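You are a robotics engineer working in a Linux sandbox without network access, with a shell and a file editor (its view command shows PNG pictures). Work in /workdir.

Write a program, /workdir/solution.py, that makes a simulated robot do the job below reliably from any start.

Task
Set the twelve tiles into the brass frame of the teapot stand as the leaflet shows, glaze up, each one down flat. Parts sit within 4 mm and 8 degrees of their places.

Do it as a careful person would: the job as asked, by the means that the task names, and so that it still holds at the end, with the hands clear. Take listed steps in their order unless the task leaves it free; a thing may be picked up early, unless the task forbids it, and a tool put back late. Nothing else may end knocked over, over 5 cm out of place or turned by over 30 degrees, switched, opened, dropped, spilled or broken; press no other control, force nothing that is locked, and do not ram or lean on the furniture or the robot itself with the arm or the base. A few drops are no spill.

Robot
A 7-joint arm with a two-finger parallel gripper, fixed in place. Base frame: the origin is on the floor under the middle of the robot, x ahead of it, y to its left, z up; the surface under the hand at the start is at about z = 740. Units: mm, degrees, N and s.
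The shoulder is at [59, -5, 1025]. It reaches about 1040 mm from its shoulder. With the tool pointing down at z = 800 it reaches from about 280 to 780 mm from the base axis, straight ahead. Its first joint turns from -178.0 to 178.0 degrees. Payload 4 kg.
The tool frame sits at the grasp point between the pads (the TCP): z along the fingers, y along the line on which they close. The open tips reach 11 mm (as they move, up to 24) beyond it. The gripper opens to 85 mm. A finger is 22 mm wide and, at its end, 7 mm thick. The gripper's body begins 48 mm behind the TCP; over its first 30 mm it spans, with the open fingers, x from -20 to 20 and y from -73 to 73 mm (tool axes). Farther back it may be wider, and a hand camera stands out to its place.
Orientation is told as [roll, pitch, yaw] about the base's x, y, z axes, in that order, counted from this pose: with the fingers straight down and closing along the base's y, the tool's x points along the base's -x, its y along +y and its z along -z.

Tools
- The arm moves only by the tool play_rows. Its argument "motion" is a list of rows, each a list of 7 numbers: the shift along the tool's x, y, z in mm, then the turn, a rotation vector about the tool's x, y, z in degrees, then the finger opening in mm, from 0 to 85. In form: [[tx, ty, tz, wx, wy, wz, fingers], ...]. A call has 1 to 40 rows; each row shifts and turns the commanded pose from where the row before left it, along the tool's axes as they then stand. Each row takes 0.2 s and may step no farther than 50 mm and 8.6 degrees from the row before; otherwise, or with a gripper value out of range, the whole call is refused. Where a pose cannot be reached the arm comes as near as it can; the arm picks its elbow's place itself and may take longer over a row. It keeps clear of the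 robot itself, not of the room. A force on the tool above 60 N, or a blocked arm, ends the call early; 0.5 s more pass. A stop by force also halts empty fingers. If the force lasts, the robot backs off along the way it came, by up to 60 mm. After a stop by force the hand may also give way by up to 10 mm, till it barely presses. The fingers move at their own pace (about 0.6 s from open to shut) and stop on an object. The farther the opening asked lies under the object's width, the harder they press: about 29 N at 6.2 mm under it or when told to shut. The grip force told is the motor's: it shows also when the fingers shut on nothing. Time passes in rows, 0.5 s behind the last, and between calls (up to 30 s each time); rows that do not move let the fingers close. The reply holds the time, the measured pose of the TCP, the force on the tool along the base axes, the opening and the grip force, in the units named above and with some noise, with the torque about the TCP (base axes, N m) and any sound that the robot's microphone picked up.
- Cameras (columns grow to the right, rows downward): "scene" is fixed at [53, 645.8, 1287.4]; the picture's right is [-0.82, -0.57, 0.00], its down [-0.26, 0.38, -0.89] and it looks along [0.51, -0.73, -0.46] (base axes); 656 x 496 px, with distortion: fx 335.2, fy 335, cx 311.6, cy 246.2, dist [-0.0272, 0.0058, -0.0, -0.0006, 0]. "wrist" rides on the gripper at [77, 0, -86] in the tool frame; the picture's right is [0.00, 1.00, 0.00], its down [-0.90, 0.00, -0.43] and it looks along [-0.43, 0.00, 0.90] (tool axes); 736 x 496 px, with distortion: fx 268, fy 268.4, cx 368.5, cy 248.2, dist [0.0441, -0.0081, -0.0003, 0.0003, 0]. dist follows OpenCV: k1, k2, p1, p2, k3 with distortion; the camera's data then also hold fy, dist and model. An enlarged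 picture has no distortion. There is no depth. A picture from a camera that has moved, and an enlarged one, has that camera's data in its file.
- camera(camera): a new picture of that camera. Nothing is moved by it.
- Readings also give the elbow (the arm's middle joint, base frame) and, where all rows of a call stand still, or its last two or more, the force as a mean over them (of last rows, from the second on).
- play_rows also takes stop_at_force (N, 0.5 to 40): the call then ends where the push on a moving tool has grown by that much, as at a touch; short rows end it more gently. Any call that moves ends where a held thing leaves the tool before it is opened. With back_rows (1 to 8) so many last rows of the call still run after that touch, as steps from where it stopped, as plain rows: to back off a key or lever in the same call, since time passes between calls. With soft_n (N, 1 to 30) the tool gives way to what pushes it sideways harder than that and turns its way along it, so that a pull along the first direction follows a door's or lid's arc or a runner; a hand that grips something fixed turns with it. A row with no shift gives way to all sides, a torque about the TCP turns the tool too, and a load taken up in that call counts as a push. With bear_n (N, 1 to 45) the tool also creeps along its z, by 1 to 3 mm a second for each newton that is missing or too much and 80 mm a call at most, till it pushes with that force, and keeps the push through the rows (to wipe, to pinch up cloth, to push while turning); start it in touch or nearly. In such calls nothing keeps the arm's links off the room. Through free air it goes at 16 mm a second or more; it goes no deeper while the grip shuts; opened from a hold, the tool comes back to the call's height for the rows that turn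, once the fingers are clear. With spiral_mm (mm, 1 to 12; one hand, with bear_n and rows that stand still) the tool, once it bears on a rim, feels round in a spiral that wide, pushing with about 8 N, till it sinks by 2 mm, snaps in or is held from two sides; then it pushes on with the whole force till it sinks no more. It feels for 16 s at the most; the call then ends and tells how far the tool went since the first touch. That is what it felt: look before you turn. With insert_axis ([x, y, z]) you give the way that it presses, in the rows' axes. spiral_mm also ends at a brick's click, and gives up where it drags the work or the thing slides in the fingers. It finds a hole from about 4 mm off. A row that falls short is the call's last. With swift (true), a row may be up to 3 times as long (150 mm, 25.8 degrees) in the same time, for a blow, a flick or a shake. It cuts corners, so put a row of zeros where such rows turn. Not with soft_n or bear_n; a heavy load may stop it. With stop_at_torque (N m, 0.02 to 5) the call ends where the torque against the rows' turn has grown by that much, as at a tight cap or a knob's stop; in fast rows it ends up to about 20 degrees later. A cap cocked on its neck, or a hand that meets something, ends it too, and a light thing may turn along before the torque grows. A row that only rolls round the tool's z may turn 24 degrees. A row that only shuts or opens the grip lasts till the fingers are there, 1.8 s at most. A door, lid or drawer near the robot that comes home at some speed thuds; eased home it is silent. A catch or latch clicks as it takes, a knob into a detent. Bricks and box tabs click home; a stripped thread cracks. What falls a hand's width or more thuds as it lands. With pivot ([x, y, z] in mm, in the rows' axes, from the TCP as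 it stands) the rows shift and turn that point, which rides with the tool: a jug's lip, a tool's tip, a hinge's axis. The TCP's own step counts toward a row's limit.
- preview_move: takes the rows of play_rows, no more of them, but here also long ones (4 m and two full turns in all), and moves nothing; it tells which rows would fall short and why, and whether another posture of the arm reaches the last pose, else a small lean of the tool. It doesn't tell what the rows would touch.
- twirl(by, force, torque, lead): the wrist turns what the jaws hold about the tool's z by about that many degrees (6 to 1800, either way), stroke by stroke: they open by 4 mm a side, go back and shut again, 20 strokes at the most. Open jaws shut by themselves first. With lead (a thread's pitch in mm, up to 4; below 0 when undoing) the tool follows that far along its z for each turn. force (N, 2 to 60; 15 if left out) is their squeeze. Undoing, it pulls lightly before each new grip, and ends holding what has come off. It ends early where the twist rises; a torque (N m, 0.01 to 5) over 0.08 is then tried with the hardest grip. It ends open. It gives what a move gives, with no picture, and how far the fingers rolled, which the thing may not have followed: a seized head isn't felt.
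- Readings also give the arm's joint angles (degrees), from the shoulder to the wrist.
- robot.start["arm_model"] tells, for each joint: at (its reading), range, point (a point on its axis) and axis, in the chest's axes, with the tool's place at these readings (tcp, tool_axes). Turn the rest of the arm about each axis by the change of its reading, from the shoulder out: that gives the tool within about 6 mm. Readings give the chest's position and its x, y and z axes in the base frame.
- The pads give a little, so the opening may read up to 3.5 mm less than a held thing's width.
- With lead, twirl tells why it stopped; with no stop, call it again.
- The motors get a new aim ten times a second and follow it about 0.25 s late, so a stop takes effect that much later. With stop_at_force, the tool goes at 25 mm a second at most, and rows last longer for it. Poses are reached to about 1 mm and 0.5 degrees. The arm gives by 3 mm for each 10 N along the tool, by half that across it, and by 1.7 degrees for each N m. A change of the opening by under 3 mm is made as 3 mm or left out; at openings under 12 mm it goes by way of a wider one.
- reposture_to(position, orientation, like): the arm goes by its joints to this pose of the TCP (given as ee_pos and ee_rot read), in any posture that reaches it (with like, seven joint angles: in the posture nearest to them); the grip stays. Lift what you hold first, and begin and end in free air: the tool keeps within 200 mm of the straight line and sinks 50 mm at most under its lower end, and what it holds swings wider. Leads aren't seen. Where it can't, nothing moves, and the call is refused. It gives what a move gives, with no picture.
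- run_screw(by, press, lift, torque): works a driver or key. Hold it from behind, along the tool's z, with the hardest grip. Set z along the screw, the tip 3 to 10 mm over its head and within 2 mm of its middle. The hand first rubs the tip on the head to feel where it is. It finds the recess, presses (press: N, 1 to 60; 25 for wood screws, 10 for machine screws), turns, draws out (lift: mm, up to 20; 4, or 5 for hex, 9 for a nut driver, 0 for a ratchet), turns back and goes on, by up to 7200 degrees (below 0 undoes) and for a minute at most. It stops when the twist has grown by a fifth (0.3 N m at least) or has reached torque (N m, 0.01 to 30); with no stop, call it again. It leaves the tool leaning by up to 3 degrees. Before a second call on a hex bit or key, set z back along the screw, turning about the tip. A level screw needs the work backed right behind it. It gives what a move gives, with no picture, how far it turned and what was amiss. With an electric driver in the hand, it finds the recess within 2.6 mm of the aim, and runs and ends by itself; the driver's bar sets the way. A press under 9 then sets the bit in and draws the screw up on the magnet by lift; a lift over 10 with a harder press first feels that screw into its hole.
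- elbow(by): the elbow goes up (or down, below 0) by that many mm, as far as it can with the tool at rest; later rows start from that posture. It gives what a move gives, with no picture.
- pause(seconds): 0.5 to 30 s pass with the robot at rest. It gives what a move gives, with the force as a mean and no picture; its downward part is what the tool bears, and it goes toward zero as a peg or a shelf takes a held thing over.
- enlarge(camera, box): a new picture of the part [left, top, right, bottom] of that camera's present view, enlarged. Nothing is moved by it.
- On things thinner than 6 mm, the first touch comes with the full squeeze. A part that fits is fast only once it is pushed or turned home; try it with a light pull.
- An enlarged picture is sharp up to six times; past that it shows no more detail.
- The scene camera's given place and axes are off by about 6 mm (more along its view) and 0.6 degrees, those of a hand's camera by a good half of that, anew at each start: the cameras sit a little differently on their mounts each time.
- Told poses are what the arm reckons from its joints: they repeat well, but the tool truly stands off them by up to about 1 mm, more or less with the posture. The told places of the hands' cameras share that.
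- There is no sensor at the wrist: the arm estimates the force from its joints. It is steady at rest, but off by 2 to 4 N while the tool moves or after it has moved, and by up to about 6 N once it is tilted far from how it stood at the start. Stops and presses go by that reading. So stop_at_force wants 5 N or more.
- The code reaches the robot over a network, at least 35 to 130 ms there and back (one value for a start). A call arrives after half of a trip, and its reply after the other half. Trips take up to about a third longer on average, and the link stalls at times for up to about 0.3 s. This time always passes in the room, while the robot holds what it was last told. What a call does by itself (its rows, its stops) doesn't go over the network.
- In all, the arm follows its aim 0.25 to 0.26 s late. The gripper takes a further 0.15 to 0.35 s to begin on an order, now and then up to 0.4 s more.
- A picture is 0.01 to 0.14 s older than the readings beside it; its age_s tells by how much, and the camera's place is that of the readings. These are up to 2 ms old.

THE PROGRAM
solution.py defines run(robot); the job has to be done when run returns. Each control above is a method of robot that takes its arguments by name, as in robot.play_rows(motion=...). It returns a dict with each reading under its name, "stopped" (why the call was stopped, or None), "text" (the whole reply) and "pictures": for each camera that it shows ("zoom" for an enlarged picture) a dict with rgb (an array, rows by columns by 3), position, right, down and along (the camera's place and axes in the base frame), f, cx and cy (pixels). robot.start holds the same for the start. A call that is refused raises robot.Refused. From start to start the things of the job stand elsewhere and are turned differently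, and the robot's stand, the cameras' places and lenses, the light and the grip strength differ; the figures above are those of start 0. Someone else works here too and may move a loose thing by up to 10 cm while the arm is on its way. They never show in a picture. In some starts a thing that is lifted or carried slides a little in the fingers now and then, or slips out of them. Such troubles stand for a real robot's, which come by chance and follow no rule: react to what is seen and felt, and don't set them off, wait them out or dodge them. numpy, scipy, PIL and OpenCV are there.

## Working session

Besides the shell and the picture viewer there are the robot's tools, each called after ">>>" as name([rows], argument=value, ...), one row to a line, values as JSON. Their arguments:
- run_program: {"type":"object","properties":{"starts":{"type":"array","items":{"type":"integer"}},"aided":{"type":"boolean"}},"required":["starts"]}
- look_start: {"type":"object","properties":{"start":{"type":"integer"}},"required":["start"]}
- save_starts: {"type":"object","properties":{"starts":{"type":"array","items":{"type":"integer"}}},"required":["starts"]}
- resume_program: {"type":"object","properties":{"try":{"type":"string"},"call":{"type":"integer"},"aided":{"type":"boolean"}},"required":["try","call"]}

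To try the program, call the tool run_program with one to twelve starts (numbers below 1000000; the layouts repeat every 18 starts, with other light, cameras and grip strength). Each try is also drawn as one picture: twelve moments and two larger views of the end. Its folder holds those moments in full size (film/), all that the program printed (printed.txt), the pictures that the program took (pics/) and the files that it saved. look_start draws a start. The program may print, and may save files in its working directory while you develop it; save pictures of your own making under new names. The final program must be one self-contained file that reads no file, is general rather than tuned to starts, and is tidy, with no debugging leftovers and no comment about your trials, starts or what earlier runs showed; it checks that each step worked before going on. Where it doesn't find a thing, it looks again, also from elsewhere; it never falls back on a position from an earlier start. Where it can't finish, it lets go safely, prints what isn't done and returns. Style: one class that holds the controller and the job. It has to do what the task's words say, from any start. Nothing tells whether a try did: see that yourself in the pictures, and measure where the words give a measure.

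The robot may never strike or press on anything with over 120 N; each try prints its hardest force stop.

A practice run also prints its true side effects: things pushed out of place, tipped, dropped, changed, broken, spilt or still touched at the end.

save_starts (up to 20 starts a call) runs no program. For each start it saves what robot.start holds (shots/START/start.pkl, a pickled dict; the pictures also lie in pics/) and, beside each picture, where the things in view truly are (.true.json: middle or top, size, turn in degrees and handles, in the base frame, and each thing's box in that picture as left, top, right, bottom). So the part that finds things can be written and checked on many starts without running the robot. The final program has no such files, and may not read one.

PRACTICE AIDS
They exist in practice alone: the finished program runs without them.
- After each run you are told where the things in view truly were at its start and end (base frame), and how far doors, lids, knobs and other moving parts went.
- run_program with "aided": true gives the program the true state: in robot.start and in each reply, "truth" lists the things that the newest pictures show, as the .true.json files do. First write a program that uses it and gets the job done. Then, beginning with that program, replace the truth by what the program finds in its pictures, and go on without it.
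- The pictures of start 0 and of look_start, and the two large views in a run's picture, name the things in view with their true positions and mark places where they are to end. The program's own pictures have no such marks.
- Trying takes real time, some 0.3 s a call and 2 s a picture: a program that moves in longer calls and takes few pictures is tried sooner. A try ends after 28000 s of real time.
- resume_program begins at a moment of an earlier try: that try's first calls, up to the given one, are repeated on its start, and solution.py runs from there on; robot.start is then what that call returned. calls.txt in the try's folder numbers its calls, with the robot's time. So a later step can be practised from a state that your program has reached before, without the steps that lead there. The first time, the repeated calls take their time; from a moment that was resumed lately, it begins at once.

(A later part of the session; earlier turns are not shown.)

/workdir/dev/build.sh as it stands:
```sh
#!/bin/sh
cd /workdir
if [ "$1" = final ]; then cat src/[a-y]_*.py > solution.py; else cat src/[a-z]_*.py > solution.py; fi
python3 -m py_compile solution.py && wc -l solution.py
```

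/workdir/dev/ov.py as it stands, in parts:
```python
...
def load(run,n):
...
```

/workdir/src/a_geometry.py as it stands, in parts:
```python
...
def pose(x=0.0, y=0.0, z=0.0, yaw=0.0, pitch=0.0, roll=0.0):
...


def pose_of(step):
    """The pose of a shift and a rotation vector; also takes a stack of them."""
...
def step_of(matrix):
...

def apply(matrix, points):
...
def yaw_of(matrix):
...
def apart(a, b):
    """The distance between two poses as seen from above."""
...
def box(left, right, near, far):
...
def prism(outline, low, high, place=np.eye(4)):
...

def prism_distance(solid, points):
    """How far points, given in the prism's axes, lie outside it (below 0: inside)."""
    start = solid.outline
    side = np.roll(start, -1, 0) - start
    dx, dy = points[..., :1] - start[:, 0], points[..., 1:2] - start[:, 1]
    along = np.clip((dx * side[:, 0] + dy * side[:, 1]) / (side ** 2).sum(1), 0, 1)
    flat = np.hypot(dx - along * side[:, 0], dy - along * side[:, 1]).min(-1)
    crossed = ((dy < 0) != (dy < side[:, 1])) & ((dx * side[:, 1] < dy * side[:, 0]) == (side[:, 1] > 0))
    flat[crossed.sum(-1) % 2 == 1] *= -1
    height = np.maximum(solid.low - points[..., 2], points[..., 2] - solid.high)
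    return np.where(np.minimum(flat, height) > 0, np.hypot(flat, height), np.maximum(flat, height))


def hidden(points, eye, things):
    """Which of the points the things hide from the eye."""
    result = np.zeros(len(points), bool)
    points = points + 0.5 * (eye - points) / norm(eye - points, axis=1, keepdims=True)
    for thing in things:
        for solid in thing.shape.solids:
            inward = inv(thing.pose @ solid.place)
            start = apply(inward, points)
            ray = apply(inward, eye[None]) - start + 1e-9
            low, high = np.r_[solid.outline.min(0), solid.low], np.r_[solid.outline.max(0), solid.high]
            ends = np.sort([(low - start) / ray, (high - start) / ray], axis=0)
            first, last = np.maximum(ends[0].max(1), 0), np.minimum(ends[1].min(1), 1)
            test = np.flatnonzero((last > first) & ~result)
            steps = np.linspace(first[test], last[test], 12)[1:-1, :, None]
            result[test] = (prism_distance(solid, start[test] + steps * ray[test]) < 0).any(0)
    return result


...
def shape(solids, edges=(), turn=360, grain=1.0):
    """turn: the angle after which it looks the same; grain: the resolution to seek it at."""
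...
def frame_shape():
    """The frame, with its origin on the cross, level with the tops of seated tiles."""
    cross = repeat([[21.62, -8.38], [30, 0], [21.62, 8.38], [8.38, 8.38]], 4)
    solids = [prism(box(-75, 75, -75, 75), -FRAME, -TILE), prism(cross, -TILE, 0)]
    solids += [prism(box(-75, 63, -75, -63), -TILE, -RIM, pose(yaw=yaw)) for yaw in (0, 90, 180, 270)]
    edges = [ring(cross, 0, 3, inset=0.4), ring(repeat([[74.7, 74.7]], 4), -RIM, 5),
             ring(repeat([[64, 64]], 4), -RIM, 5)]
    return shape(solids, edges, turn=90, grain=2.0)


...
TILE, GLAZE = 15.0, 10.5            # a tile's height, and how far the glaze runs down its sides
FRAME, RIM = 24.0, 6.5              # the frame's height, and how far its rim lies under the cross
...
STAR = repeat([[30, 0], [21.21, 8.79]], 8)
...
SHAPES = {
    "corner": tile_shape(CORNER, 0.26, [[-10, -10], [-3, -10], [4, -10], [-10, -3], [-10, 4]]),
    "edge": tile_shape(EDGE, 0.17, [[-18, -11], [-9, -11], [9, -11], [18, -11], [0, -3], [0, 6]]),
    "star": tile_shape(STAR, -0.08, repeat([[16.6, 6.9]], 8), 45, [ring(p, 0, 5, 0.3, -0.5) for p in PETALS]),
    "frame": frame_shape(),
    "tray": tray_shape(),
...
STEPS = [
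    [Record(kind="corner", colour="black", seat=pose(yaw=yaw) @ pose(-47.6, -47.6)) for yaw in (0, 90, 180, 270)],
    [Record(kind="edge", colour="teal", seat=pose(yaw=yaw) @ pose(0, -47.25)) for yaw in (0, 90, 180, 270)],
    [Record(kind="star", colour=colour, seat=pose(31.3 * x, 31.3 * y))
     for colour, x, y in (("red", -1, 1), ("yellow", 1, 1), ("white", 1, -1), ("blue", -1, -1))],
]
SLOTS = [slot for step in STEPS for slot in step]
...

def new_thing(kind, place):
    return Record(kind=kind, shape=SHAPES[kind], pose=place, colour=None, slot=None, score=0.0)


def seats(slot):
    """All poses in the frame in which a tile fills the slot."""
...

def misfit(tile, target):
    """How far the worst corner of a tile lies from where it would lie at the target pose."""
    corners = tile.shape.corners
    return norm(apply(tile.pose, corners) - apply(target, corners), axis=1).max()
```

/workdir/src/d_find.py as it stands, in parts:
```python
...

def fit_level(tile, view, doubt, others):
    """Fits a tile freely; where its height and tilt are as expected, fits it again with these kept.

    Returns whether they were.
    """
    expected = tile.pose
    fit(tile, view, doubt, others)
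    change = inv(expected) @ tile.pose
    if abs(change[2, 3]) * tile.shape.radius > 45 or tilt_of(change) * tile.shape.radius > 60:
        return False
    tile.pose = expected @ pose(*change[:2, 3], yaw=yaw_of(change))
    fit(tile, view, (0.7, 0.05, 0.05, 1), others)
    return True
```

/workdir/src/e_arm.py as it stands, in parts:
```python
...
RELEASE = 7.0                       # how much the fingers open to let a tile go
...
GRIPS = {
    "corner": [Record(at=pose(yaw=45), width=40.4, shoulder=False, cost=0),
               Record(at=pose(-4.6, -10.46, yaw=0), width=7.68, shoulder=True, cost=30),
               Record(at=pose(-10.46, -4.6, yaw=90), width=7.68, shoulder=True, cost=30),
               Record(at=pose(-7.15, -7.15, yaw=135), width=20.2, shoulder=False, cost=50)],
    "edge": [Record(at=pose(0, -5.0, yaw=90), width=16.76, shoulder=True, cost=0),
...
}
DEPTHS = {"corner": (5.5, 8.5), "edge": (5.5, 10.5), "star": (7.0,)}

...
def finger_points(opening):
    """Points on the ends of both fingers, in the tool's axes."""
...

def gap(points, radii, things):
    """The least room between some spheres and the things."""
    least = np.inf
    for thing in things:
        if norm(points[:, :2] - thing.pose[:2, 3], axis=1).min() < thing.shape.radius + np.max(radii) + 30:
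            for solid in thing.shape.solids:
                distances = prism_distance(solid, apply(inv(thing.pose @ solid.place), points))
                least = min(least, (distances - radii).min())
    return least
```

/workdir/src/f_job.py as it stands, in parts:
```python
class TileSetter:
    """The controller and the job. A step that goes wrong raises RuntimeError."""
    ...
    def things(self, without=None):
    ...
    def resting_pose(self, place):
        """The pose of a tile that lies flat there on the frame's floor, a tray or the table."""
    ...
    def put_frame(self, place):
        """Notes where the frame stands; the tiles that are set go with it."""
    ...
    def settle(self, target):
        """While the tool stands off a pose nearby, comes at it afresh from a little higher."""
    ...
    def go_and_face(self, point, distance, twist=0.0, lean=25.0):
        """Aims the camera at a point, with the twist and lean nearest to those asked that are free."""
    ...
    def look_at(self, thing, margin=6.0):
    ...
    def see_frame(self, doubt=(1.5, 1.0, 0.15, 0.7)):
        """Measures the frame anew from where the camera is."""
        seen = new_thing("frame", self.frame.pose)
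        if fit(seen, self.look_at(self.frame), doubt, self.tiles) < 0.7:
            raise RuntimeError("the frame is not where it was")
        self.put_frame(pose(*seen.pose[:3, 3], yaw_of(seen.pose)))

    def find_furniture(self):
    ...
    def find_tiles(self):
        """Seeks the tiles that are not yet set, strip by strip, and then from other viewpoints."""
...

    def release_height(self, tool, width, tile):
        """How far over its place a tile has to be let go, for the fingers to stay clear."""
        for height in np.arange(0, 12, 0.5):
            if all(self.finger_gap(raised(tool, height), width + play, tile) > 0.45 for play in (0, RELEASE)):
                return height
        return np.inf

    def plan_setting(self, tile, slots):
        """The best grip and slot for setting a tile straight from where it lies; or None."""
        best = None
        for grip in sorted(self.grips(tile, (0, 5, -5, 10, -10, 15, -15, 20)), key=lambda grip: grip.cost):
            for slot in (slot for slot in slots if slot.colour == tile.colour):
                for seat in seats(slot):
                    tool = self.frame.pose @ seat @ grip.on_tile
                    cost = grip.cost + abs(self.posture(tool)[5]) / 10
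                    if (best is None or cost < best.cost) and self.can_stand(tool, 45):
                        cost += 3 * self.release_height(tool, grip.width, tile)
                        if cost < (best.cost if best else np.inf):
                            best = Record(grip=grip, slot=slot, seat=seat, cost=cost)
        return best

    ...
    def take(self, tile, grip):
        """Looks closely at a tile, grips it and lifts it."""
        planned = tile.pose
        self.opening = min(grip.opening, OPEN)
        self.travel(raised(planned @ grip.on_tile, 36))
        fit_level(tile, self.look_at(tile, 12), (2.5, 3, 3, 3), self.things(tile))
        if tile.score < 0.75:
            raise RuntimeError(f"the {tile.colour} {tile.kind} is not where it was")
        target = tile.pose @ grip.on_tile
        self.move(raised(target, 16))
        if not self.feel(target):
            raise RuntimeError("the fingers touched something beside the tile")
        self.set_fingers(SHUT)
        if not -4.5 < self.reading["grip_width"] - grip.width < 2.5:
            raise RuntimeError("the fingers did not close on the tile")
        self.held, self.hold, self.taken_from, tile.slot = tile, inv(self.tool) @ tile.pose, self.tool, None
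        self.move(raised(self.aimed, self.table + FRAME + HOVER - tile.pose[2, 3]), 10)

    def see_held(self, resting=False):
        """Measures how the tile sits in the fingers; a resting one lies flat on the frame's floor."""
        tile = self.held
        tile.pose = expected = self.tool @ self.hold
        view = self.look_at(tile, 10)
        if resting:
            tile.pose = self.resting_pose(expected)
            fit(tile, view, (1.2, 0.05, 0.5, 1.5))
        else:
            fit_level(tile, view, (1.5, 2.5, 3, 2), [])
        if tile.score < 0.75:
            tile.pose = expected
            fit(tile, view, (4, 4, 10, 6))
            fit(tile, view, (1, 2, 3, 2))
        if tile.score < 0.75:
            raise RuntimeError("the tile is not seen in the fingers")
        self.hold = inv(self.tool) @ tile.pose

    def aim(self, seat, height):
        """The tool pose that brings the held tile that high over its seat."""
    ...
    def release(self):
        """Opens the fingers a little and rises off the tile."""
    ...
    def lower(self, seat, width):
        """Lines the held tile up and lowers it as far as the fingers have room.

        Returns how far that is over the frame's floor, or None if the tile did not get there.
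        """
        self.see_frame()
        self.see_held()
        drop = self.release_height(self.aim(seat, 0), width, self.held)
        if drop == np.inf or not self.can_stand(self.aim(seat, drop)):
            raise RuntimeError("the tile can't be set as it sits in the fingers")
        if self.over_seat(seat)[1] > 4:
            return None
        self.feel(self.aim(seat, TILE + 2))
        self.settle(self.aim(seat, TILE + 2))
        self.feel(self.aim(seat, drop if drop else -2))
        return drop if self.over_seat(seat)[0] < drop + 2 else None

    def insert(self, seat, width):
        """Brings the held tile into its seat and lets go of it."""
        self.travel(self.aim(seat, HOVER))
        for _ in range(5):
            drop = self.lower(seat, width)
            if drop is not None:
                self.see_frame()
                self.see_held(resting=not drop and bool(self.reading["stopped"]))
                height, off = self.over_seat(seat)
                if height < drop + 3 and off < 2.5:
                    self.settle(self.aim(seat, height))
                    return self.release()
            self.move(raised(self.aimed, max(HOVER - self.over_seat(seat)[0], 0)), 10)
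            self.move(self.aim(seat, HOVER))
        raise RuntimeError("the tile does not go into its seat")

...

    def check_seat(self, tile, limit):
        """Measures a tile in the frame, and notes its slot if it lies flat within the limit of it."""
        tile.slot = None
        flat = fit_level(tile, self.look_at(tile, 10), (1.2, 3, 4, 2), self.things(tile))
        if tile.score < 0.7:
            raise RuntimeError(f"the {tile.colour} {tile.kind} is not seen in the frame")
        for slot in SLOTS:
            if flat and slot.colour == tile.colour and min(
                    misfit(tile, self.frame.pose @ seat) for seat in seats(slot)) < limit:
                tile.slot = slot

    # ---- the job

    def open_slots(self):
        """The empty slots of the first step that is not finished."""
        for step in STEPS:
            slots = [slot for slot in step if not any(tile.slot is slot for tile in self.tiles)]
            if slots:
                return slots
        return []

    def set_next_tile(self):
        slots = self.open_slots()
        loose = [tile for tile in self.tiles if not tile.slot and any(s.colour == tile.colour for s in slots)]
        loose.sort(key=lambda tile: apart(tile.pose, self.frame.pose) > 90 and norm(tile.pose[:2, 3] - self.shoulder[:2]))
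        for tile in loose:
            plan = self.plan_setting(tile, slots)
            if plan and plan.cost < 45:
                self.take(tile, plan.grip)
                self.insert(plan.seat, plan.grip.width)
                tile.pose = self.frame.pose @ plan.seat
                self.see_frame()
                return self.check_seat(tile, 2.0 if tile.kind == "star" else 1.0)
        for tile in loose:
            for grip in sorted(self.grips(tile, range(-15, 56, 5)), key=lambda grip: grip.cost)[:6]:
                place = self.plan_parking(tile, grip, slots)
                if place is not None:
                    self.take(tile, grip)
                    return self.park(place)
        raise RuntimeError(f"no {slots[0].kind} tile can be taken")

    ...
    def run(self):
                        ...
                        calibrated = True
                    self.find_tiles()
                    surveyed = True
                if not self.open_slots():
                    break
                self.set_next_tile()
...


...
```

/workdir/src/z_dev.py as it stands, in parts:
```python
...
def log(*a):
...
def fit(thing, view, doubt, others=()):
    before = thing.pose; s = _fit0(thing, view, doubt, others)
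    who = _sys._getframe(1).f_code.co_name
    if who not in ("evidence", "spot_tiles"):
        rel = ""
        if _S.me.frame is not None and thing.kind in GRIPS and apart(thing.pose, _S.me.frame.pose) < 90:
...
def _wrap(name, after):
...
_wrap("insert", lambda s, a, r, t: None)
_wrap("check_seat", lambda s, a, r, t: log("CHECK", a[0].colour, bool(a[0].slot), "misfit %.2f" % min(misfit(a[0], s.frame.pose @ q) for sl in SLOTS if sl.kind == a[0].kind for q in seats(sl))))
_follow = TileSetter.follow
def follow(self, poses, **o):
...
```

View /workdir/my/m1.png

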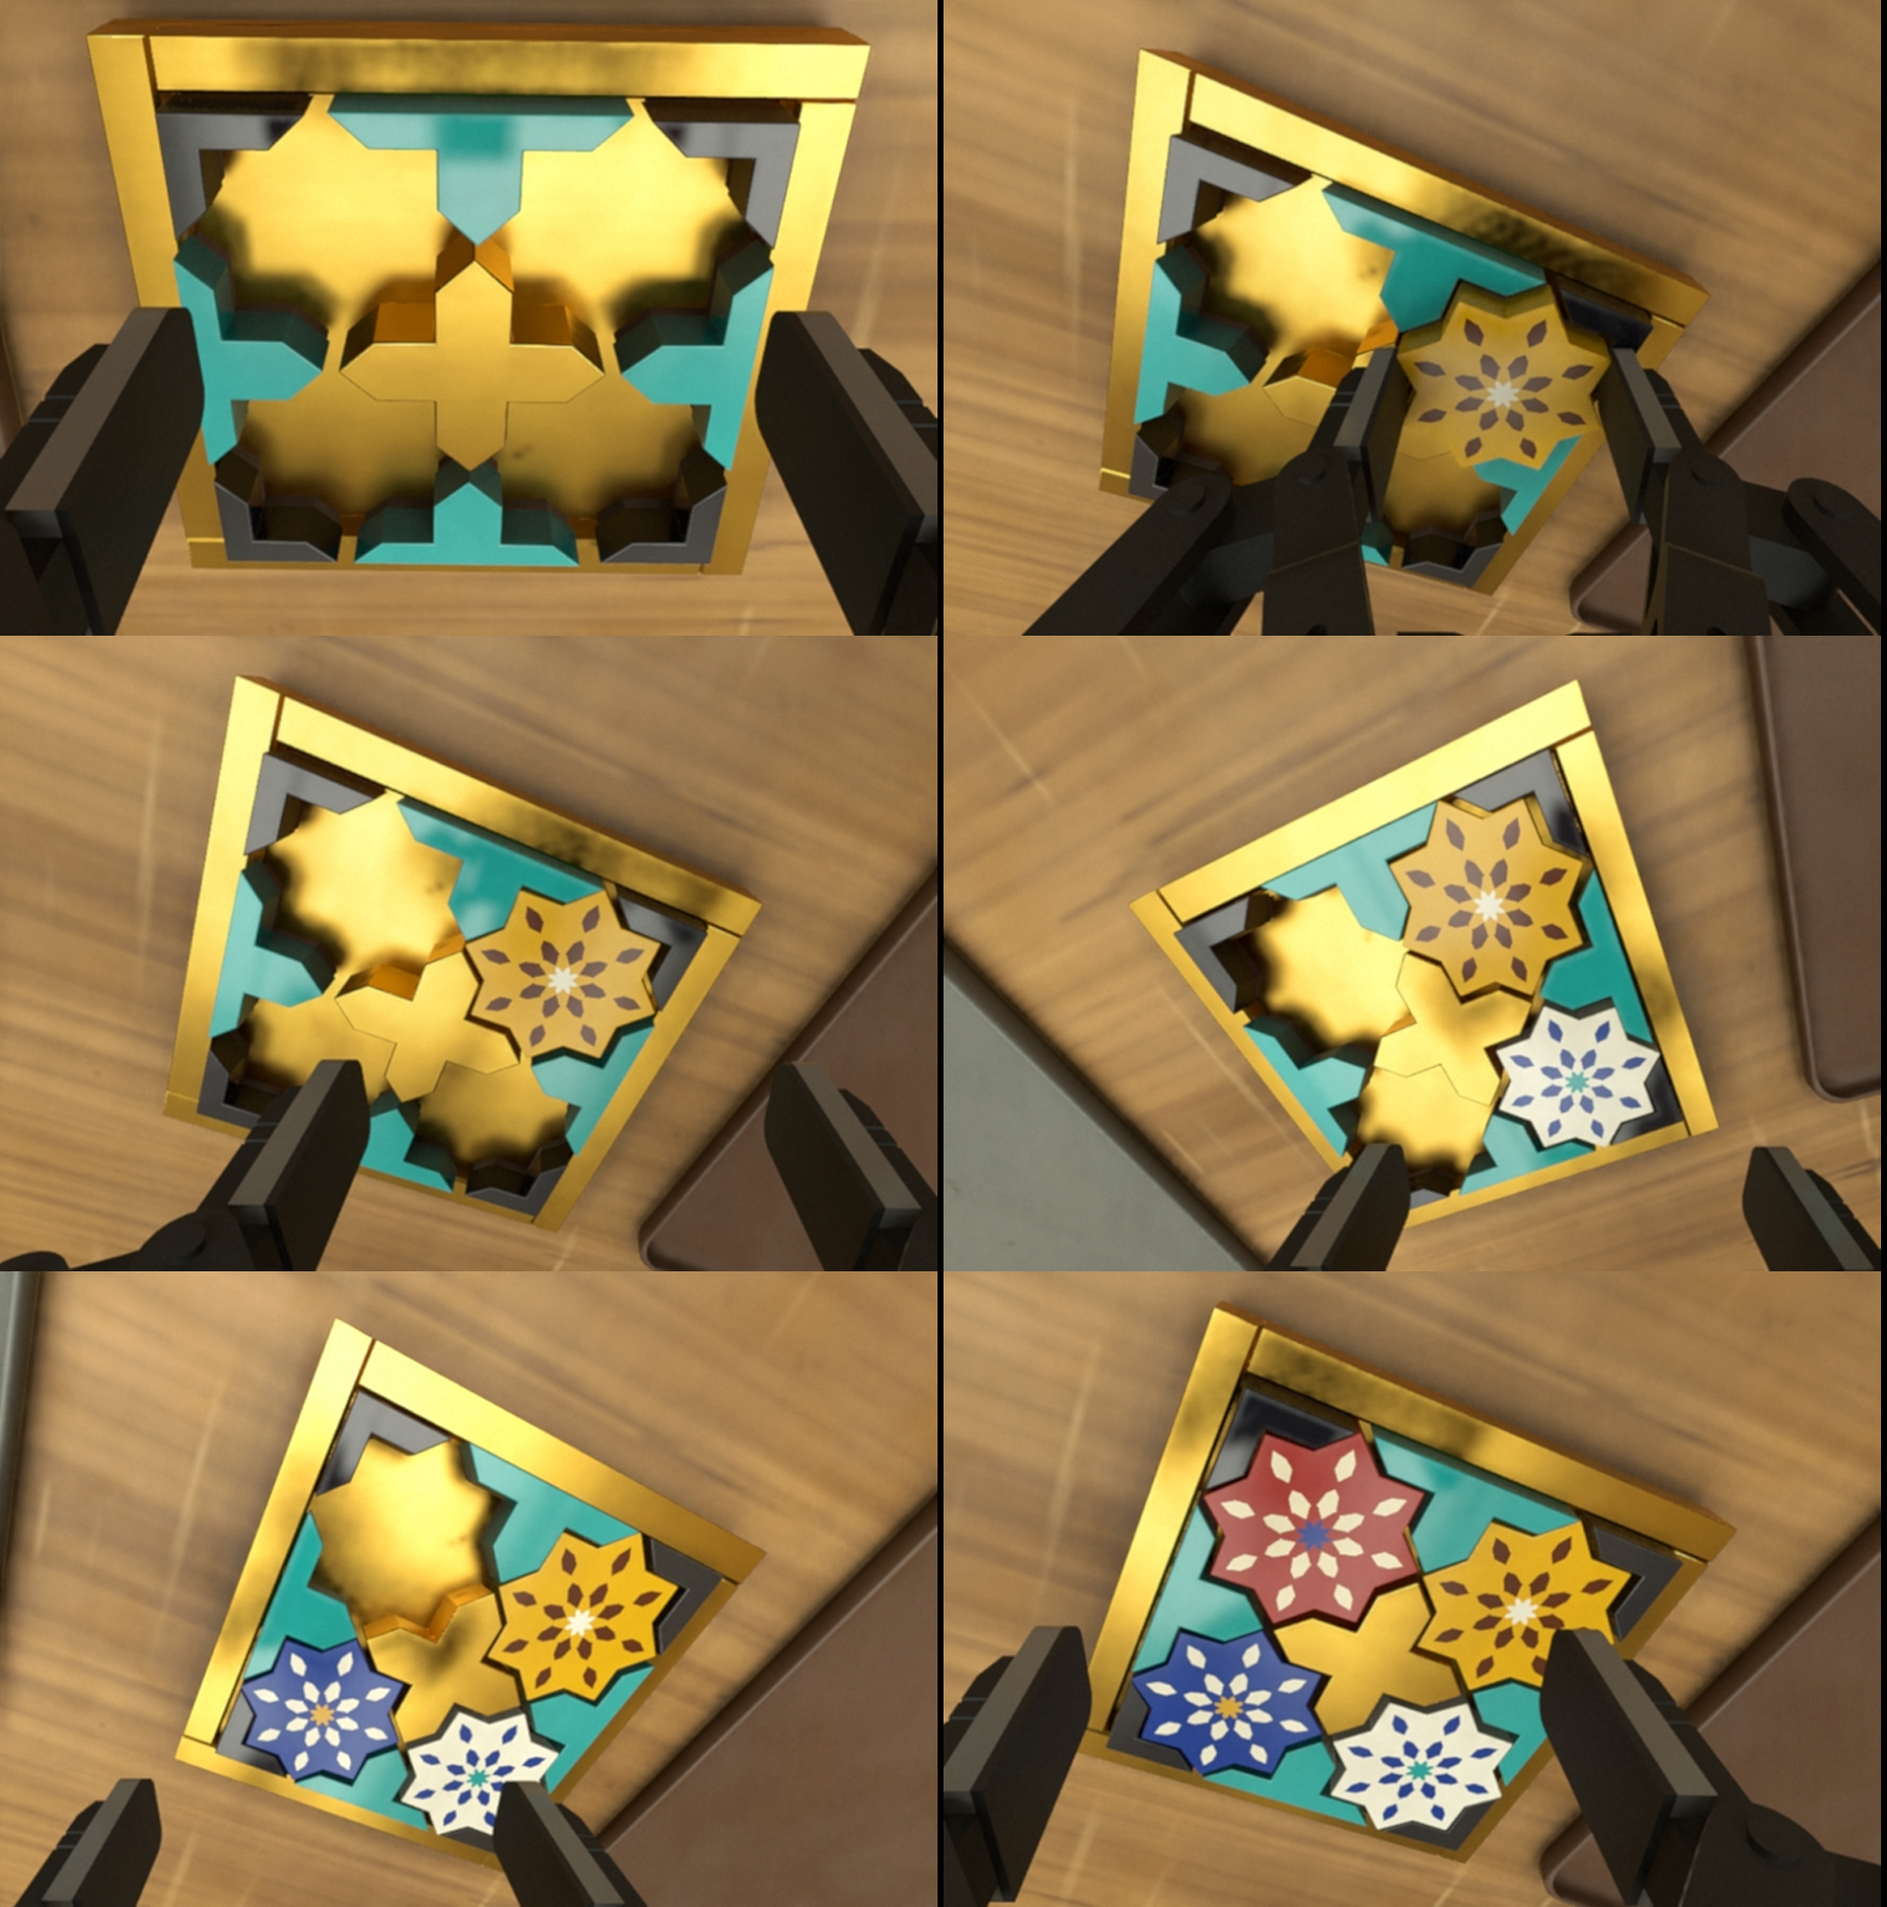

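```bash
cd /workdir && python3 - <<'EOF'
def sub(path, old, new):
    s=open(path).read(); assert s.count(old)==1,(path,old,s.count(old)); open(path,'w').write(s.replace(old,new))
def between(path, a, b, new):
    s=open(path).read(); i=s.index(a); j=s.index(b,i) if b else len(s); open(path,'w').write(s[:i]+new+s[j:])
A='src/a_geometry.py'; D='src/d_find.py'; E='src/e_arm.py'; J='src/f_job.py'; Z='src/z_dev.py'
between(A,'def prism_distance','def hidden','''def outline_distance(outline, points):
    """How far points lie outside an outline, as seen from above (below 0: inside)."""
    side = np.roll(outline, -1, 0) - outline
    dx, dy = points[..., :1] - outline[:, 0], points[..., 1:2] - outline[:, 1]
    along = np.clip((dx * side[:, 0] + dy * side[:, 1]) / (side ** 2).sum(1), 0, 1)
    distance = np.hypot(dx - along * side[:, 0], dy - along * side[:, 1]).min(-1)
    crossed = ((dy < 0) != (dy < side[:, 1])) & ((dx * side[:, 1] < dy * side[:, 0]) == (side[:, 1] > 0))
    return np.where(crossed.sum(-1) % 2 == 1, -distance, distance)


def prism_distance(solid, points):
    """How far points, given in the prism's axes, lie outside it (below 0: inside)."""
    flat = outline_distance(solid.outline, points)
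    height = np.maximum(solid.low - points[..., 2], points[..., 2] - solid.high)
    return np.where(np.minimum(flat, height) > 0, np.hypot(flat, height), np.maximum(flat, height))


''')
between(D,'def fit_level',None,'''def refit(tile, view, slack, others=(), limit=0.0):
    """Fits a tile within the slack of its pose; returns whether it kept its height and tilt.

    It does, unless the view shows a corner of it higher or lower by more than the limit.
    """
    expected = tile.pose
    free, far = new_thing(tile.kind, expected), new_thing(tile.kind, expected)
    if fit(free, view, (slack, 2.5, 3, 2.5), others) < 0.85:
        fit(far, view, (4, 5, 9, 6), others)
        if fit(far, view, (1, 2, 2, 1.5), others) > free.score + 0.04:
            free = far
    fit(tile, view, (slack, 0.05, 0.05, 2.5), others)
    lift = abs(apply(inv(expected) @ free.pose, tile.shape.corners)[:, 2]).max()
    if lift < limit or free.score < tile.score + 0.025:
        return True
    tile.pose, tile.score = free.pose, free.score
    return False


def joints(place, others):
    """For a star at each of the poses, how wide its joint with each of the others is."""
    widths = []
    for other in others:
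        outline = other.shape.solids[-1].outline
        relative = inv(other.pose) @ place
        mine = outline_distance(outline, apply(relative, SHAPES["star"].corners))
        theirs = outline_distance(STAR, apply(inv(relative), np.pad(outline, ((0, 0), (0, 1)))))
        widths.append(np.minimum(mine.min(-1), theirs.min(-1)))
    return np.array(widths)

''')
sub(A,'''    solids = [prism(box(-75, 75, -75, 75), -FRAME, -TILE), prism(cross, -TILE, 0)]
    solids += [prism(box(-75, 63, -75, -63), -TILE, -RIM, pose(yaw=yaw)) for yaw in (0, 90, 180, 270)]
''','''    solids = [prism(box(-75, 63, -75, -63), -TILE, -RIM, pose(yaw=yaw)) for yaw in (0, 90, 180, 270)]
    solids += [prism(box(-75, 75, -75, 75), -FRAME, -TILE), prism(cross, -TILE, 0)]
''')
between(E,'def gap(',None,'''def solids_near(points, distance, things):
    """The solids of the things near some points, each with the points in its own axes."""
    for thing in things:
        if norm(points[:, :2] - thing.pose[:2, 3], axis=1).min() < thing.shape.radius + distance:
            for solid in thing.shape.solids:
                yield solid, apply(inv(thing.pose @ solid.place), points)


def gap(points, radii, things):
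    """The least room between some spheres and the things."""
    return min(((prism_distance(solid, local) - radii).min()
                for solid, local in solids_near(points, np.max(radii) + 30, things)), default=np.inf)


def rise_to_clear(points, margin, things):
    """How far the points have to rise to keep a margin from level things."""
    return max((np.max(solid.high + margin - local[outline_distance(solid.outline, local) < margin, 2], initial=0)
                for solid, local in solids_near(points, margin, things)), default=0)

''')
sub(E,'"star": (7.0,)','"star": (6.0,)')
between(J,'    def release_height','    def plan_setting','''    def release_height(self, tool, width, tile):
        """How far over its place a tile has to be let go, for the fingers to stay clear."""
        points = apply(tool, np.r_[finger_points(width), finger_points(width + RELEASE)])
        return rise_to_clear(points, 0.5, [self.frame, *(other for other in self.tiles if other is not tile)])

    def pocket(self, slot):
        """The roomiest pose for a star in its slot, its narrowest joint, and the tile that crowds it most."""
        seat = self.frame.pose @ slot.seat
        border = [tile for tile in self.tiles if tile.slot and tile.kind != "star" and apart(tile.pose, seat) < 50]
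        steps = np.array([[x, y, 0, 0, 0, turn] for x, y, turn in
                          itertools.product(np.linspace(-1.6, 1.6, 17), np.linspace(-1.6, 1.6, 17), (-1, 0, 1))])
        widths = joints(seat @ pose_of(steps), [self.frame, *border]).min(0)
        best = np.argmax(widths - 0.1 * norm(steps, axis=1))
        crowder = border[np.argmin(joints(seat, border))] if border else None
        return Record(seat=slot.seat @ pose_of(steps[best]), joint=widths[best], crowder=crowder)

''')
sub(J,'''                        cost += 3 * self.release_height(tool, grip.width, tile)
                        if cost < (best.cost if best else np.inf):''','''                        drop = self.release_height(tool, grip.width, tile)
                        cost += 3 * drop
                        if drop < 10 and (best is None or cost < best.cost):''')
sub(J,"fit_level(tile, self.look_at(tile, 12), (2.5, 3, 3, 3), self.things(tile))","refit(tile, self.look_at(tile, 12), 2.5, self.things(tile))")
between(J,'        if resting:','''        if tile.score < 0.75:
            raise RuntimeError("the tile is not seen in''','''        if resting:
            tile.pose = self.resting_pose(expected)
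        refit(tile, view, 1.5, limit=2.5 if resting else 0)
''')
sub(J,'tile.pose = expected = self.tool @ self.hold\n        view = self.look_at(tile, 10)\n        if resting:\n            tile.pose = self.resting_pose(expected)\n        refit(tile, view, 1.5,','tile.pose = self.resting_pose(self.tool @ self.hold) if resting else self.tool @ self.hold\n        refit(tile, self.look_at(tile, 10), 1.5,')
sub(J,'if drop == np.inf or not','if drop > 12 or not')
sub(J,'''                    self.settle(self.aim(seat, height))
                    return self.release()''','''                    if self.held.kind != "star":
                        self.settle(self.aim(seat, height))
                    return self.release()''')
between(J,'    def check_seat','    # ---- the job','''    def inspect(self):
        """Measures the frame and all tiles in it from above, and notes which of them fill a slot."""
        self.go_and_face(self.frame.pose[:3, 3], 165)
        view = self.see_frame()
        inside = [tile for tile in self.tiles if apart(tile.pose, self.frame.pose) < 75]
        for tile in inside:
            tile.pose = self.resting_pose(tile.pose)
        for tile in inside:
            flat = refit(tile, view, 1.5, self.things(tile), 2.5)
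            tile.slot = next((slot for slot in SLOTS if flat and slot.colour == tile.colour and fills(tile, slot, self.frame)), None)
        if any(tile.score < 0.7 for tile in inside):
            self.tiles = [tile for tile in self.tiles if tile not in inside or tile.score >= 0.7]
            raise RuntimeError("a tile is not seen in the frame")
        empty = [slot for slot in STEPS[-1] if self.is_empty(slot)]
        for pocket in map(self.pocket, empty):
            if pocket.crowder and pocket.joint < (1.0 if len(empty) == 4 else 0.6):
                pocket.crowder.slot = None

''')
sub(J,'''        if fit(seen, self.look_at(self.frame), doubt, self.tiles) < 0.7:
            raise RuntimeError("the frame is not where it was")
        self.put_frame(pose(*seen.pose[:3, 3], yaw_of(seen.pose)))
''','''        view = self.look_at(self.frame)
        if fit(seen, view, doubt, self.tiles) < 0.6:
            raise RuntimeError("the frame is not where it was")
        self.put_frame(pose(*seen.pose[:3, 3], yaw_of(seen.pose)))
        return view
''')
sub(J,'"""Measures the frame anew from where the camera is."""','"""Measures the frame anew from where the camera is; returns the view of it."""')
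sub(J,'''    def open_slots(self):''','''    def is_empty(self, slot):
        return not any(tile.slot is slot for tile in self.tiles)

    def open_slots(self):''')
sub(J,'if not any(tile.slot is slot for tile in self.tiles)]','if self.is_empty(slot)]')
sub(J,'''                self.take(tile, plan.grip)
                self.insert(plan.seat, plan.grip.width)
                tile.pose = self.frame.pose @ plan.seat
                self.see_frame()
                return self.check_seat(tile, 2.0 if tile.kind == "star" else 1.0)''','''                seat = plan.seat
                if tile.kind == "star":
                    seat = self.pocket(plan.slot).seat @ inv(plan.slot.seat) @ seat
                self.take(tile, plan.grip)
                self.insert(seat, plan.grip.width)
                return self.inspect()''')
sub(J,'''                    self.find_tiles()
                    surveyed = True''','''                    self.find_tiles()
                    if any(apart(tile.pose, self.frame.pose) < 75 for tile in self.tiles):
                        self.inspect()
                    surveyed = True''')
sub(A,'''def misfit(''','''def fills(tile, slot, frame):
    """Whether a tile lies well within the 4 mm and 8 degrees that its slot allows."""
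    off = inv(frame.pose @ slot.seat) @ tile.pose
    turn = tile.shape.turn
    return norm(off[:2, 3]) < 3.2 and abs((yaw_of(off) + turn / 2) % turn - turn / 2) < 6


def misfit(''')
sub(A,'''def new_thing(kind, place):
    return Record(kind=kind, shape=SHAPES[kind], pose=place, colour=None, slot=None, score=0.0)
''','''def new_thing(kind, place):
    return Record(kind=kind, shape=SHAPES[kind], pose=place, colour=None, slot=None, score=0.0)
''')
s=open(J).read()
s=s.replace('[tile for tile in self.tiles if tile not in inside or tile.score >= 0.7]','[tile for tile in self.tiles if tile.score >= 0.7]')
open(J,'w').write(s)
between(Z,'_wrap("check_seat"','_follow =','''def _off(s, t):
    q = min((q for sl in SLOTS if sl.kind == t.kind for q in seats(sl)), key=lambda q: misfit(t, s.frame.pose @ q)); L = inv(s.frame.pose) @ t.pose
    return f"{t.kind[0]}{'' if t.slot else '!'}{L[0,3]-q[0,3]:+.1f}{L[1,3]-q[1,3]:+.1f}/{t.score:.2f}"
_wrap("inspect", lambda s, a, r, t: log("CHECK", sum(bool(x.slot) for x in s.tiles), *[_off(s, x) for x in s.tiles if apart(x.pose, s.frame.pose) < 75], "J", *[f"{s.pocket(sl).joint:.1f}" for sl in STEPS[-1] if s.is_empty(sl)]))
''')
sub(Z,'''    who = _sys._getframe(1).f_code.co_name
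    if who not in ("evidence", "spot_tiles"):''','''    who = _sys._getframe(1).f_code.co_name
    if who == "refit": who = _sys._getframe(2).f_code.co_name + ("L" if doubt[1] < .1 else "F")
    if who not in ("evidence", "spot_tiles"):''')
EOF
dev/build.sh && cat > dev/sum.sh <<'EOF'
#!/bin/sh
# dev/sum.sh RUNPREFIX [pattern]
for d in /workdir/runs/$1*; do echo "== $d"; grep -h "${2:-TOOK\|TROUBLE\|PARKED\|Trace\|Error}" $d/log.txt | cut -c1-${3:-150}; grep CHECK $d/log.txt | tail -1 | cut -c1-260; done
EOF
chmod +x dev/sum.sh; export OMP_NUM_THREADS=1; cat > dev/x2.py <<'EOF'
from ov import *
v,T,d=load('runs/010_start0',265)
me=TileSetter.__new__(TileSetter); me.frame=[t for t in T if t.kind=='frame'][0]; me.tiles=[t for t in T if t.kind in GRIPS]
for t in me.tiles: t.slot=apart(t.pose,me.frame.pose)<75
for sl in STEPS[-1]:
    t0=time.time(); p=me.pocket(sl); print(step_of(inv(sl.seat)@p.seat),p.joint,p.crowder.kind,time.time()-t0)
for t in me.tiles:
    if t.slot:
        t0=time.time(); t.pose=pose(*t.pose[:2,3],me.frame.pose[2,3],yaw_of(t.pose)); print(t.kind,refit(t,v,1.5,[x for x in T if x is not t],2.5),round(t.score,2),[fills(t,s,me.frame) for s in SLOTS if s.kind==t.kind],round(time.time()-t0,2))
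EOF
python3 dev/x2.py
```

```text
1204 solution.py
[ 0.  -0.2  0.   0.   0.   0. ] 1.3419718620058347 corner 0.04751896858215332
[0. 0. 0. 0. 0. 0.] 1.3943209130368626 edge 0.04363846778869629
[0. 0. 0. 0. 0. 0.] 1.4936765184613954 corner 0.04355597496032715
[-0.2  0.   0.   0.   0.   0. ] 1.2500747901839535 edge 0.04439830780029297
star True 0.96 [np.False_, np.True_, np.False_, np.False_] 0.23
edge True 0.94 [np.False_, np.False_, np.True_, np.False_] 0.22
corner True 0.93 [np.True_, np.False_, np.False_, np.False_] 0.18
corner True 0.84 [np.False_, np.False_, np.True_, np.False_] 0.17
star True 0.95 [np.False_, np.False_, np.True_, np.False_] 0.25
edge True 0.97 [np.False_, np.True_, np.False_, np.False_] 0.19
edge True 0.92 [np.True_, np.False_, np.False_, np.False_] 0.2
corner True 0.91 [np.False_, np.True_, np.False_, np.False_] 0.15
corner False 0.88 [np.False_, np.False_, np.False_, np.True_] 0.2
star True 0.92 [np.False_, np.False_, np.False_, np.True_] 0.23
edge True 0.91 [np.False_, np.False_, np.False_, np.True_] 0.21
```

```bash
cd /workdir && cat > dev/ed.py <<'EOF'
import os; os.chdir('/workdir')
def sub(path, old, new):
    s=open(path).read(); assert s.count(old)==1,(path,old,s.count(old)); open(path,'w').write(s.replace(old,new))
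def between(path, a, b, new):
    s=open(path).read(); i=s.index(a); j=s.index(b,i) if b else len(s); open(path,'w').write(s[:i]+new+s[j:])
A='src/a_geometry.py'; B='src/b_vision.py'; C='src/c_fit.py'; D='src/d_find.py'; E='src/e_arm.py'; J='src/f_job.py'; Z='src/z_dev.py'
EOF
PYTHONPATH=dev python3 - <<'EOF'
from ed import *
sub(J,'''            flat = refit(tile, view, 1.5, self.things(tile), 2.5)
            tile.slot = next((slot for slot in SLOTS if flat and slot.colour == tile.colour and fills(tile, slot, self.frame)), None)
''','''            others = self.things(tile)
            flat = tile.slot and fit(tile, view, (1.2, 0.05, 0.05, 2), others) > 0.75 or refit(tile, view, 1.5, others, 2.5)
            tile.slot = next((slot for slot in SLOTS if flat and fills(tile, slot, self.frame)), None)
''')
sub(A,'return norm(off[:2, 3]) < 3.2 and abs(','return tile.colour == slot.colour and norm(off[:2, 3]) < 3.2 and abs(')
EOF
dev/build.sh
```

```text
1205 solution.py
```

>>> run_program(starts=[1,2,3,4], aided=true)

```text
start 1: the program ran to its end; ended at 281 s after 148 calls; force stops 0; side effects: none; picture: runs/011_start1/film.png
truly, at the start (base frame, mm): brass tile frame middle [646.0, 102.0, 752.0], turned 92.0 degrees; black corner tile middle [709.0, -234.0, 751.0], turned -124.0 degrees; teal edge tile middle [646.0, -184.0, 751.0], turned 77.0 degrees; blue star tile middle [567.0, -185.0, 751.0], turned 81.0 degrees; black corner tile middle [730.0, 305.0, 751.0], turned 87.0 degrees; teal edge tile middle [663.0, 305.0, 751.0], turned 78.0 degrees; white star tile middle [584.0, 302.0, 751.0], turned 80.0 degrees; black corner tile middle [713.0, -82.0, 751.0], turned 96.0 degrees; teal edge tile middle [649.0, -84.0,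 751.0], turned 97.0 degrees; yellow star tile middle [570.0, -79.0, 751.0], turned 100.0 degrees; black corner tile middle [735.0, 406.0, 751.0], turned -179.0 degrees; teal edge tile middle [663.0, 407.0, 751.0], turned 91.0 degrees; red star tile middle [584.0, 408.0, 751.0], turned 82.0 degrees; tile leaflet middle [385.0, 121.0, 873.0], turned 89.0 degrees; grey tile tray middle [634.0, -134.0, 745.0], turned 88.0 degrees
truly, at the end (base frame, mm): brass tile frame middle [646.0, 102.0, 752.0], turned 92.0 degrees; black corner tile middle [709.0, -234.0, 751.0], turned -124.0 degrees; teal edge tile middle [646.0, -184.0, 751.0], turned 77.0 degrees; blue star tile middle [567.0, -185.0, 751.0], turned 81.0 degrees; black corner tile middle [730.0, 305.0, 751.0], turned 87.0 degrees; teal edge tile middle [663.0, 305.0, 751.0], turned 78.0 degrees; white star tile middle [584.0, 302.0, 751.0], turned 80.0 degrees; black corner tile middle [717.0, -84.0, 751.0], turned 94.0 degrees; teal edge tile middle [649.0, -84.0, 751.0], turned 97.0 degrees; yellow star tile middle [570.0, -79.0, 751.0], turned 100.0 degrees; black corner tile middle [735.0, 406.0, 751.0], turned -179.0 degrees; teal edge tile middle [663.0, 407.0, 751.0], turned 91.0 degrees; red star tile middle [584.0, 408.0, 751.0], turned 82.0 degrees; grey tile tray middle [634.0, -134.0, 745.0], turned 88.0 degrees; tile leaflet middle [385.0, 121.0, 873.0], turned 89.0 degrees
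Looking again: the frame is not where it was.
Looking again: the frame is not where it was.
Looking again: the frame is not where it was.
Looking again: the frame is not where it was.
0 tiles are set.
calls 148 robot 281s real 340s

start 2: the program ran to its end; ended at 459 s after 316 calls; force stops 0; side effects: none; picture: runs/011_start2/film.png
truly, at the start (base frame, mm): brass tile frame middle [602.0, 169.0, 752.0], turned 76.0 degrees; black corner tile middle [718.0, -84.0, 751.0], turned 22.0 degrees; teal edge tile middle [663.0, -135.0, 751.0], turned 79.0 degrees; blue star tile middle [584.0, -138.0, 751.0], turned 83.0 degrees; black corner tile middle [742.0, 348.0, 751.0], turned 84.0 degrees; teal edge tile middle [675.0, 351.0, 751.0], turned 74.0 degrees; white star tile middle [596.0, 353.0, 751.0], turned 77.0 degrees; black corner tile middle [727.0, -31.0, 751.0], turned 97.0 degrees; teal edge tile middle [663.0, -34.0, 751.0], turned 98.0 degrees; yellow star tile middle [584.0, -32.0, 751.0], turned 102.0 degrees; black corner tile middle [756.0, 480.0, 751.0], turned -90.0 degrees; teal edge tile middle [682.0, 454.0, 751.0], turned 87.0 degrees; red star tile middle [603.0, 459.0, 751.0], turned 78.0 degrees; tile leaflet middle [382.0, 164.0, 873.0], turned 91.0 degrees
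truly, at the end (base frame, mm): brass tile frame middle [602.0, 169.0, 752.0], turned 76.0 degrees; black corner tile middle [544.0, 135.0, 756.0], turned -14.0 degrees; teal edge tile middle [613.0, 215.0, 756.0], turned 165.0 degrees; blue star tile middle [625.0, 131.0, 756.0], turned 121.0 degrees; black corner tile middle [636.0, 111.0, 756.0], turned 76.0 degrees; teal edge tile middle [590.0, 123.0, 756.0], turned -14.0 degrees; white star tile middle [638.0, 191.0, 756.0], turned 31.0 degrees; black corner tile middle [659.0, 203.0, 756.0], turned 166.0 degrees; teal edge tile middle [648.0, 157.0, 756.0], turned 76.0 degrees; yellow star tile middle [581.0, 208.0, 756.0], turned 120.0 degrees; black corner tile middle [567.0, 227.0, 756.0], turned -104.0 degrees; teal edge tile middle [556.0, 180.0, 756.0], turned -104.0 degrees; red star tile middle [565.0, 147.0, 756.0], turned 31.0 degrees; tile leaflet middle [382.0, 164.0, 873.0], turned 91.0 degrees; grey tile tray middle [650.0, -85.0, 745.0], turned 90.0 degrees; brown tile tray middle [666.0, 402.0, 745.0], turned 86.0 degrees
Looking again: the fingers did not close on the tile.
12 tiles are set.
calls 316 robot 459s real 561s

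start 3: the program ran to its end; ended at 442 s after 295 calls; force stops 0; side effects: none; picture: runs/011_start3/film.png
truly, at the start (base frame, mm): brass tile frame middle [624.0, 167.0, 752.0], turned -66.0 degrees; black corner tile middle [742.0, -241.0, 747.0], turned -6.0 degrees; teal edge tile middle [663.0, -135.0, 751.0], turned 79.0 degrees; blue star tile middle [584.0, -138.0, 751.0], turned 83.0 degrees; black corner tile middle [730.0, 355.0, 751.0], turned 87.0 degrees; teal edge tile middle [663.0, 355.0, 751.0], turned 78.0 degrees; white star tile middle [584.0, 352.0, 751.0], turned 80.0 degrees; black corner tile middle [727.0, -31.0, 751.0], turned 97.0 degrees; teal edge tile middle [663.0, -35.0, 751.0], turned 98.0 degrees; yellow star tile middle [584.0, -32.0, 751.0], turned 102.0 degrees; black corner tile middle [803.0, 453.0, 747.0], turned 93.0 degrees; teal edge tile middle [663.0, 457.0, 751.0], turned 91.0 degrees; red star tile middle [584.0, 458.0, 751.0], turned 82.0 degrees; tile leaflet middle [388.0, 117.0, 873.0], turned 92.0 degrees
truly, at the end (base frame, mm): brass tile frame middle [624.0, 167.0, 752.0], turned -66.0 degrees; black corner tile middle [561.0, 191.0, 756.0], turned -66.0 degrees; teal edge tile middle [643.0, 124.0, 756.0], turned 24.0 degrees; blue star tile middle [665.0, 150.0, 756.0], turned 114.0 degrees; black corner tile middle [600.0, 104.0, 756.0], turned 22.0 degrees; teal edge tile middle [604.0, 211.0, 756.0], turned -156.0 degrees; white star tile middle [637.0, 209.0, 756.0], turned 69.0 degrees; black corner tile middle [687.0, 143.0, 756.0], turned 114.0 degrees; teal edge tile middle [667.0, 187.0, 756.0], turned 114.0 degrees; yellow star tile middle [583.0, 184.0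, 756.0], turned 115.0 degrees; black corner tile middle [648.0, 231.0, 756.0], turned -156.0 degrees; teal edge tile middle [581.0, 148.0, 756.0], turned -66.0 degrees; red star tile middle [607.0, 126.0, 756.0], turned 23.0 degrees; tile leaflet middle [388.0, 117.0, 873.0], turned 92.0 degrees; grey tile tray middle [650.0, -85.0, 745.0], turned 90.0 degrees; brown tile tray middle [650.0, 405.0, 745.0], turned 90.0 degrees
12 tiles are set.
calls 295 robot 442s real 540s

start 4: the program ran to its end; ended at 486 s after 332 calls; force stops 0; side effects: none; picture: runs/011_start4/film.png
truly, at the start (base frame, mm): brass tile frame middle [645.0, 109.0, 752.0], turned 88.0 degrees; black corner tile middle [723.0, -296.0, 747.0], turned -129.0 degrees; teal edge tile middle [652.0, -192.0, 751.0], turned 80.0 degrees; blue star tile middle [573.0, -196.0, 751.0], turned 83.0 degrees; black corner tile middle [716.0, 304.0, 751.0], turned 90.0 degrees; teal edge tile middle [650.0, 300.0, 751.0], turned 81.0 degrees; white star tile middle [571.0, 293.0, 751.0], turned 83.0 degrees; black corner tile middle [715.0, -88.0, 751.0], turned 98.0 degrees; teal edge tile middle [650.0, -92.0, 751.0], turned 99.0 degrees; yellow star tile middle [572.0, -90.0, 751.0], turned 102.0 degrees; black corner tile middle [731.0, 362.0, 751.0], turned -88.0 degrees; teal edge tile middle [644.0, 402.0, 751.0], turned 94.0 degrees; red star tile middle [566.0, 399.0, 751.0], turned 85.0 degrees; grey tile tray middle [638.0, -143.0, 745.0], turned 91.0 degrees; tile leaflet middle [382.0, 116.0, 873.0], turned 92.0 degrees
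truly, at the end (base frame, mm): brass tile frame middle [645.0, 109.0, 752.0], turned 88.0 degrees; black corner tile middle [598.0, 158.0, 756.0], turned -92.0 degrees; teal edge tile middle [647.0, 157.0, 756.0], turned 178.0 degrees; blue star tile middle [676.0, 77.0, 756.0], turned 133.0 degrees; black corner tile middle [596.0, 63.0, 756.0], turned -2.0 degrees; teal edge tile middle [644.0, 61.0, 756.0], turned -2.0 degrees; white star tile middle [677.0, 138.0, 756.0], turned 90.0 degrees; black corner tile middle [694.0, 155.0, 756.0], turned 178.0 degrees; teal edge tile middle [692.0, 107.0, 756.0], turned 88.0 degrees; yellow star tile middle [616.0, 142.0, 756.0], turned 131.0 degrees; black corner tile middle [691.0, 60.0, 756.0], turned 88.0 degrees; teal edge tile middle [597.0, 110.0, 756.0], turned -92.0 degrees; red star tile middle [613.0, 77.0, 756.0], turned 88.0 degrees; tile leaflet middle [382.0, 116.0, 873.0], turned 92.0 degrees; grey tile tray middle [638.0, -143.0, 745.0], turned 91.0 degrees; brown tile tray middle [634.0, 349.0, 745.0], turned 93.0 degrees
Looking again: the fingers did not close on the tile.
12 tiles are set.
calls 332 robot 486s real 583s
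```

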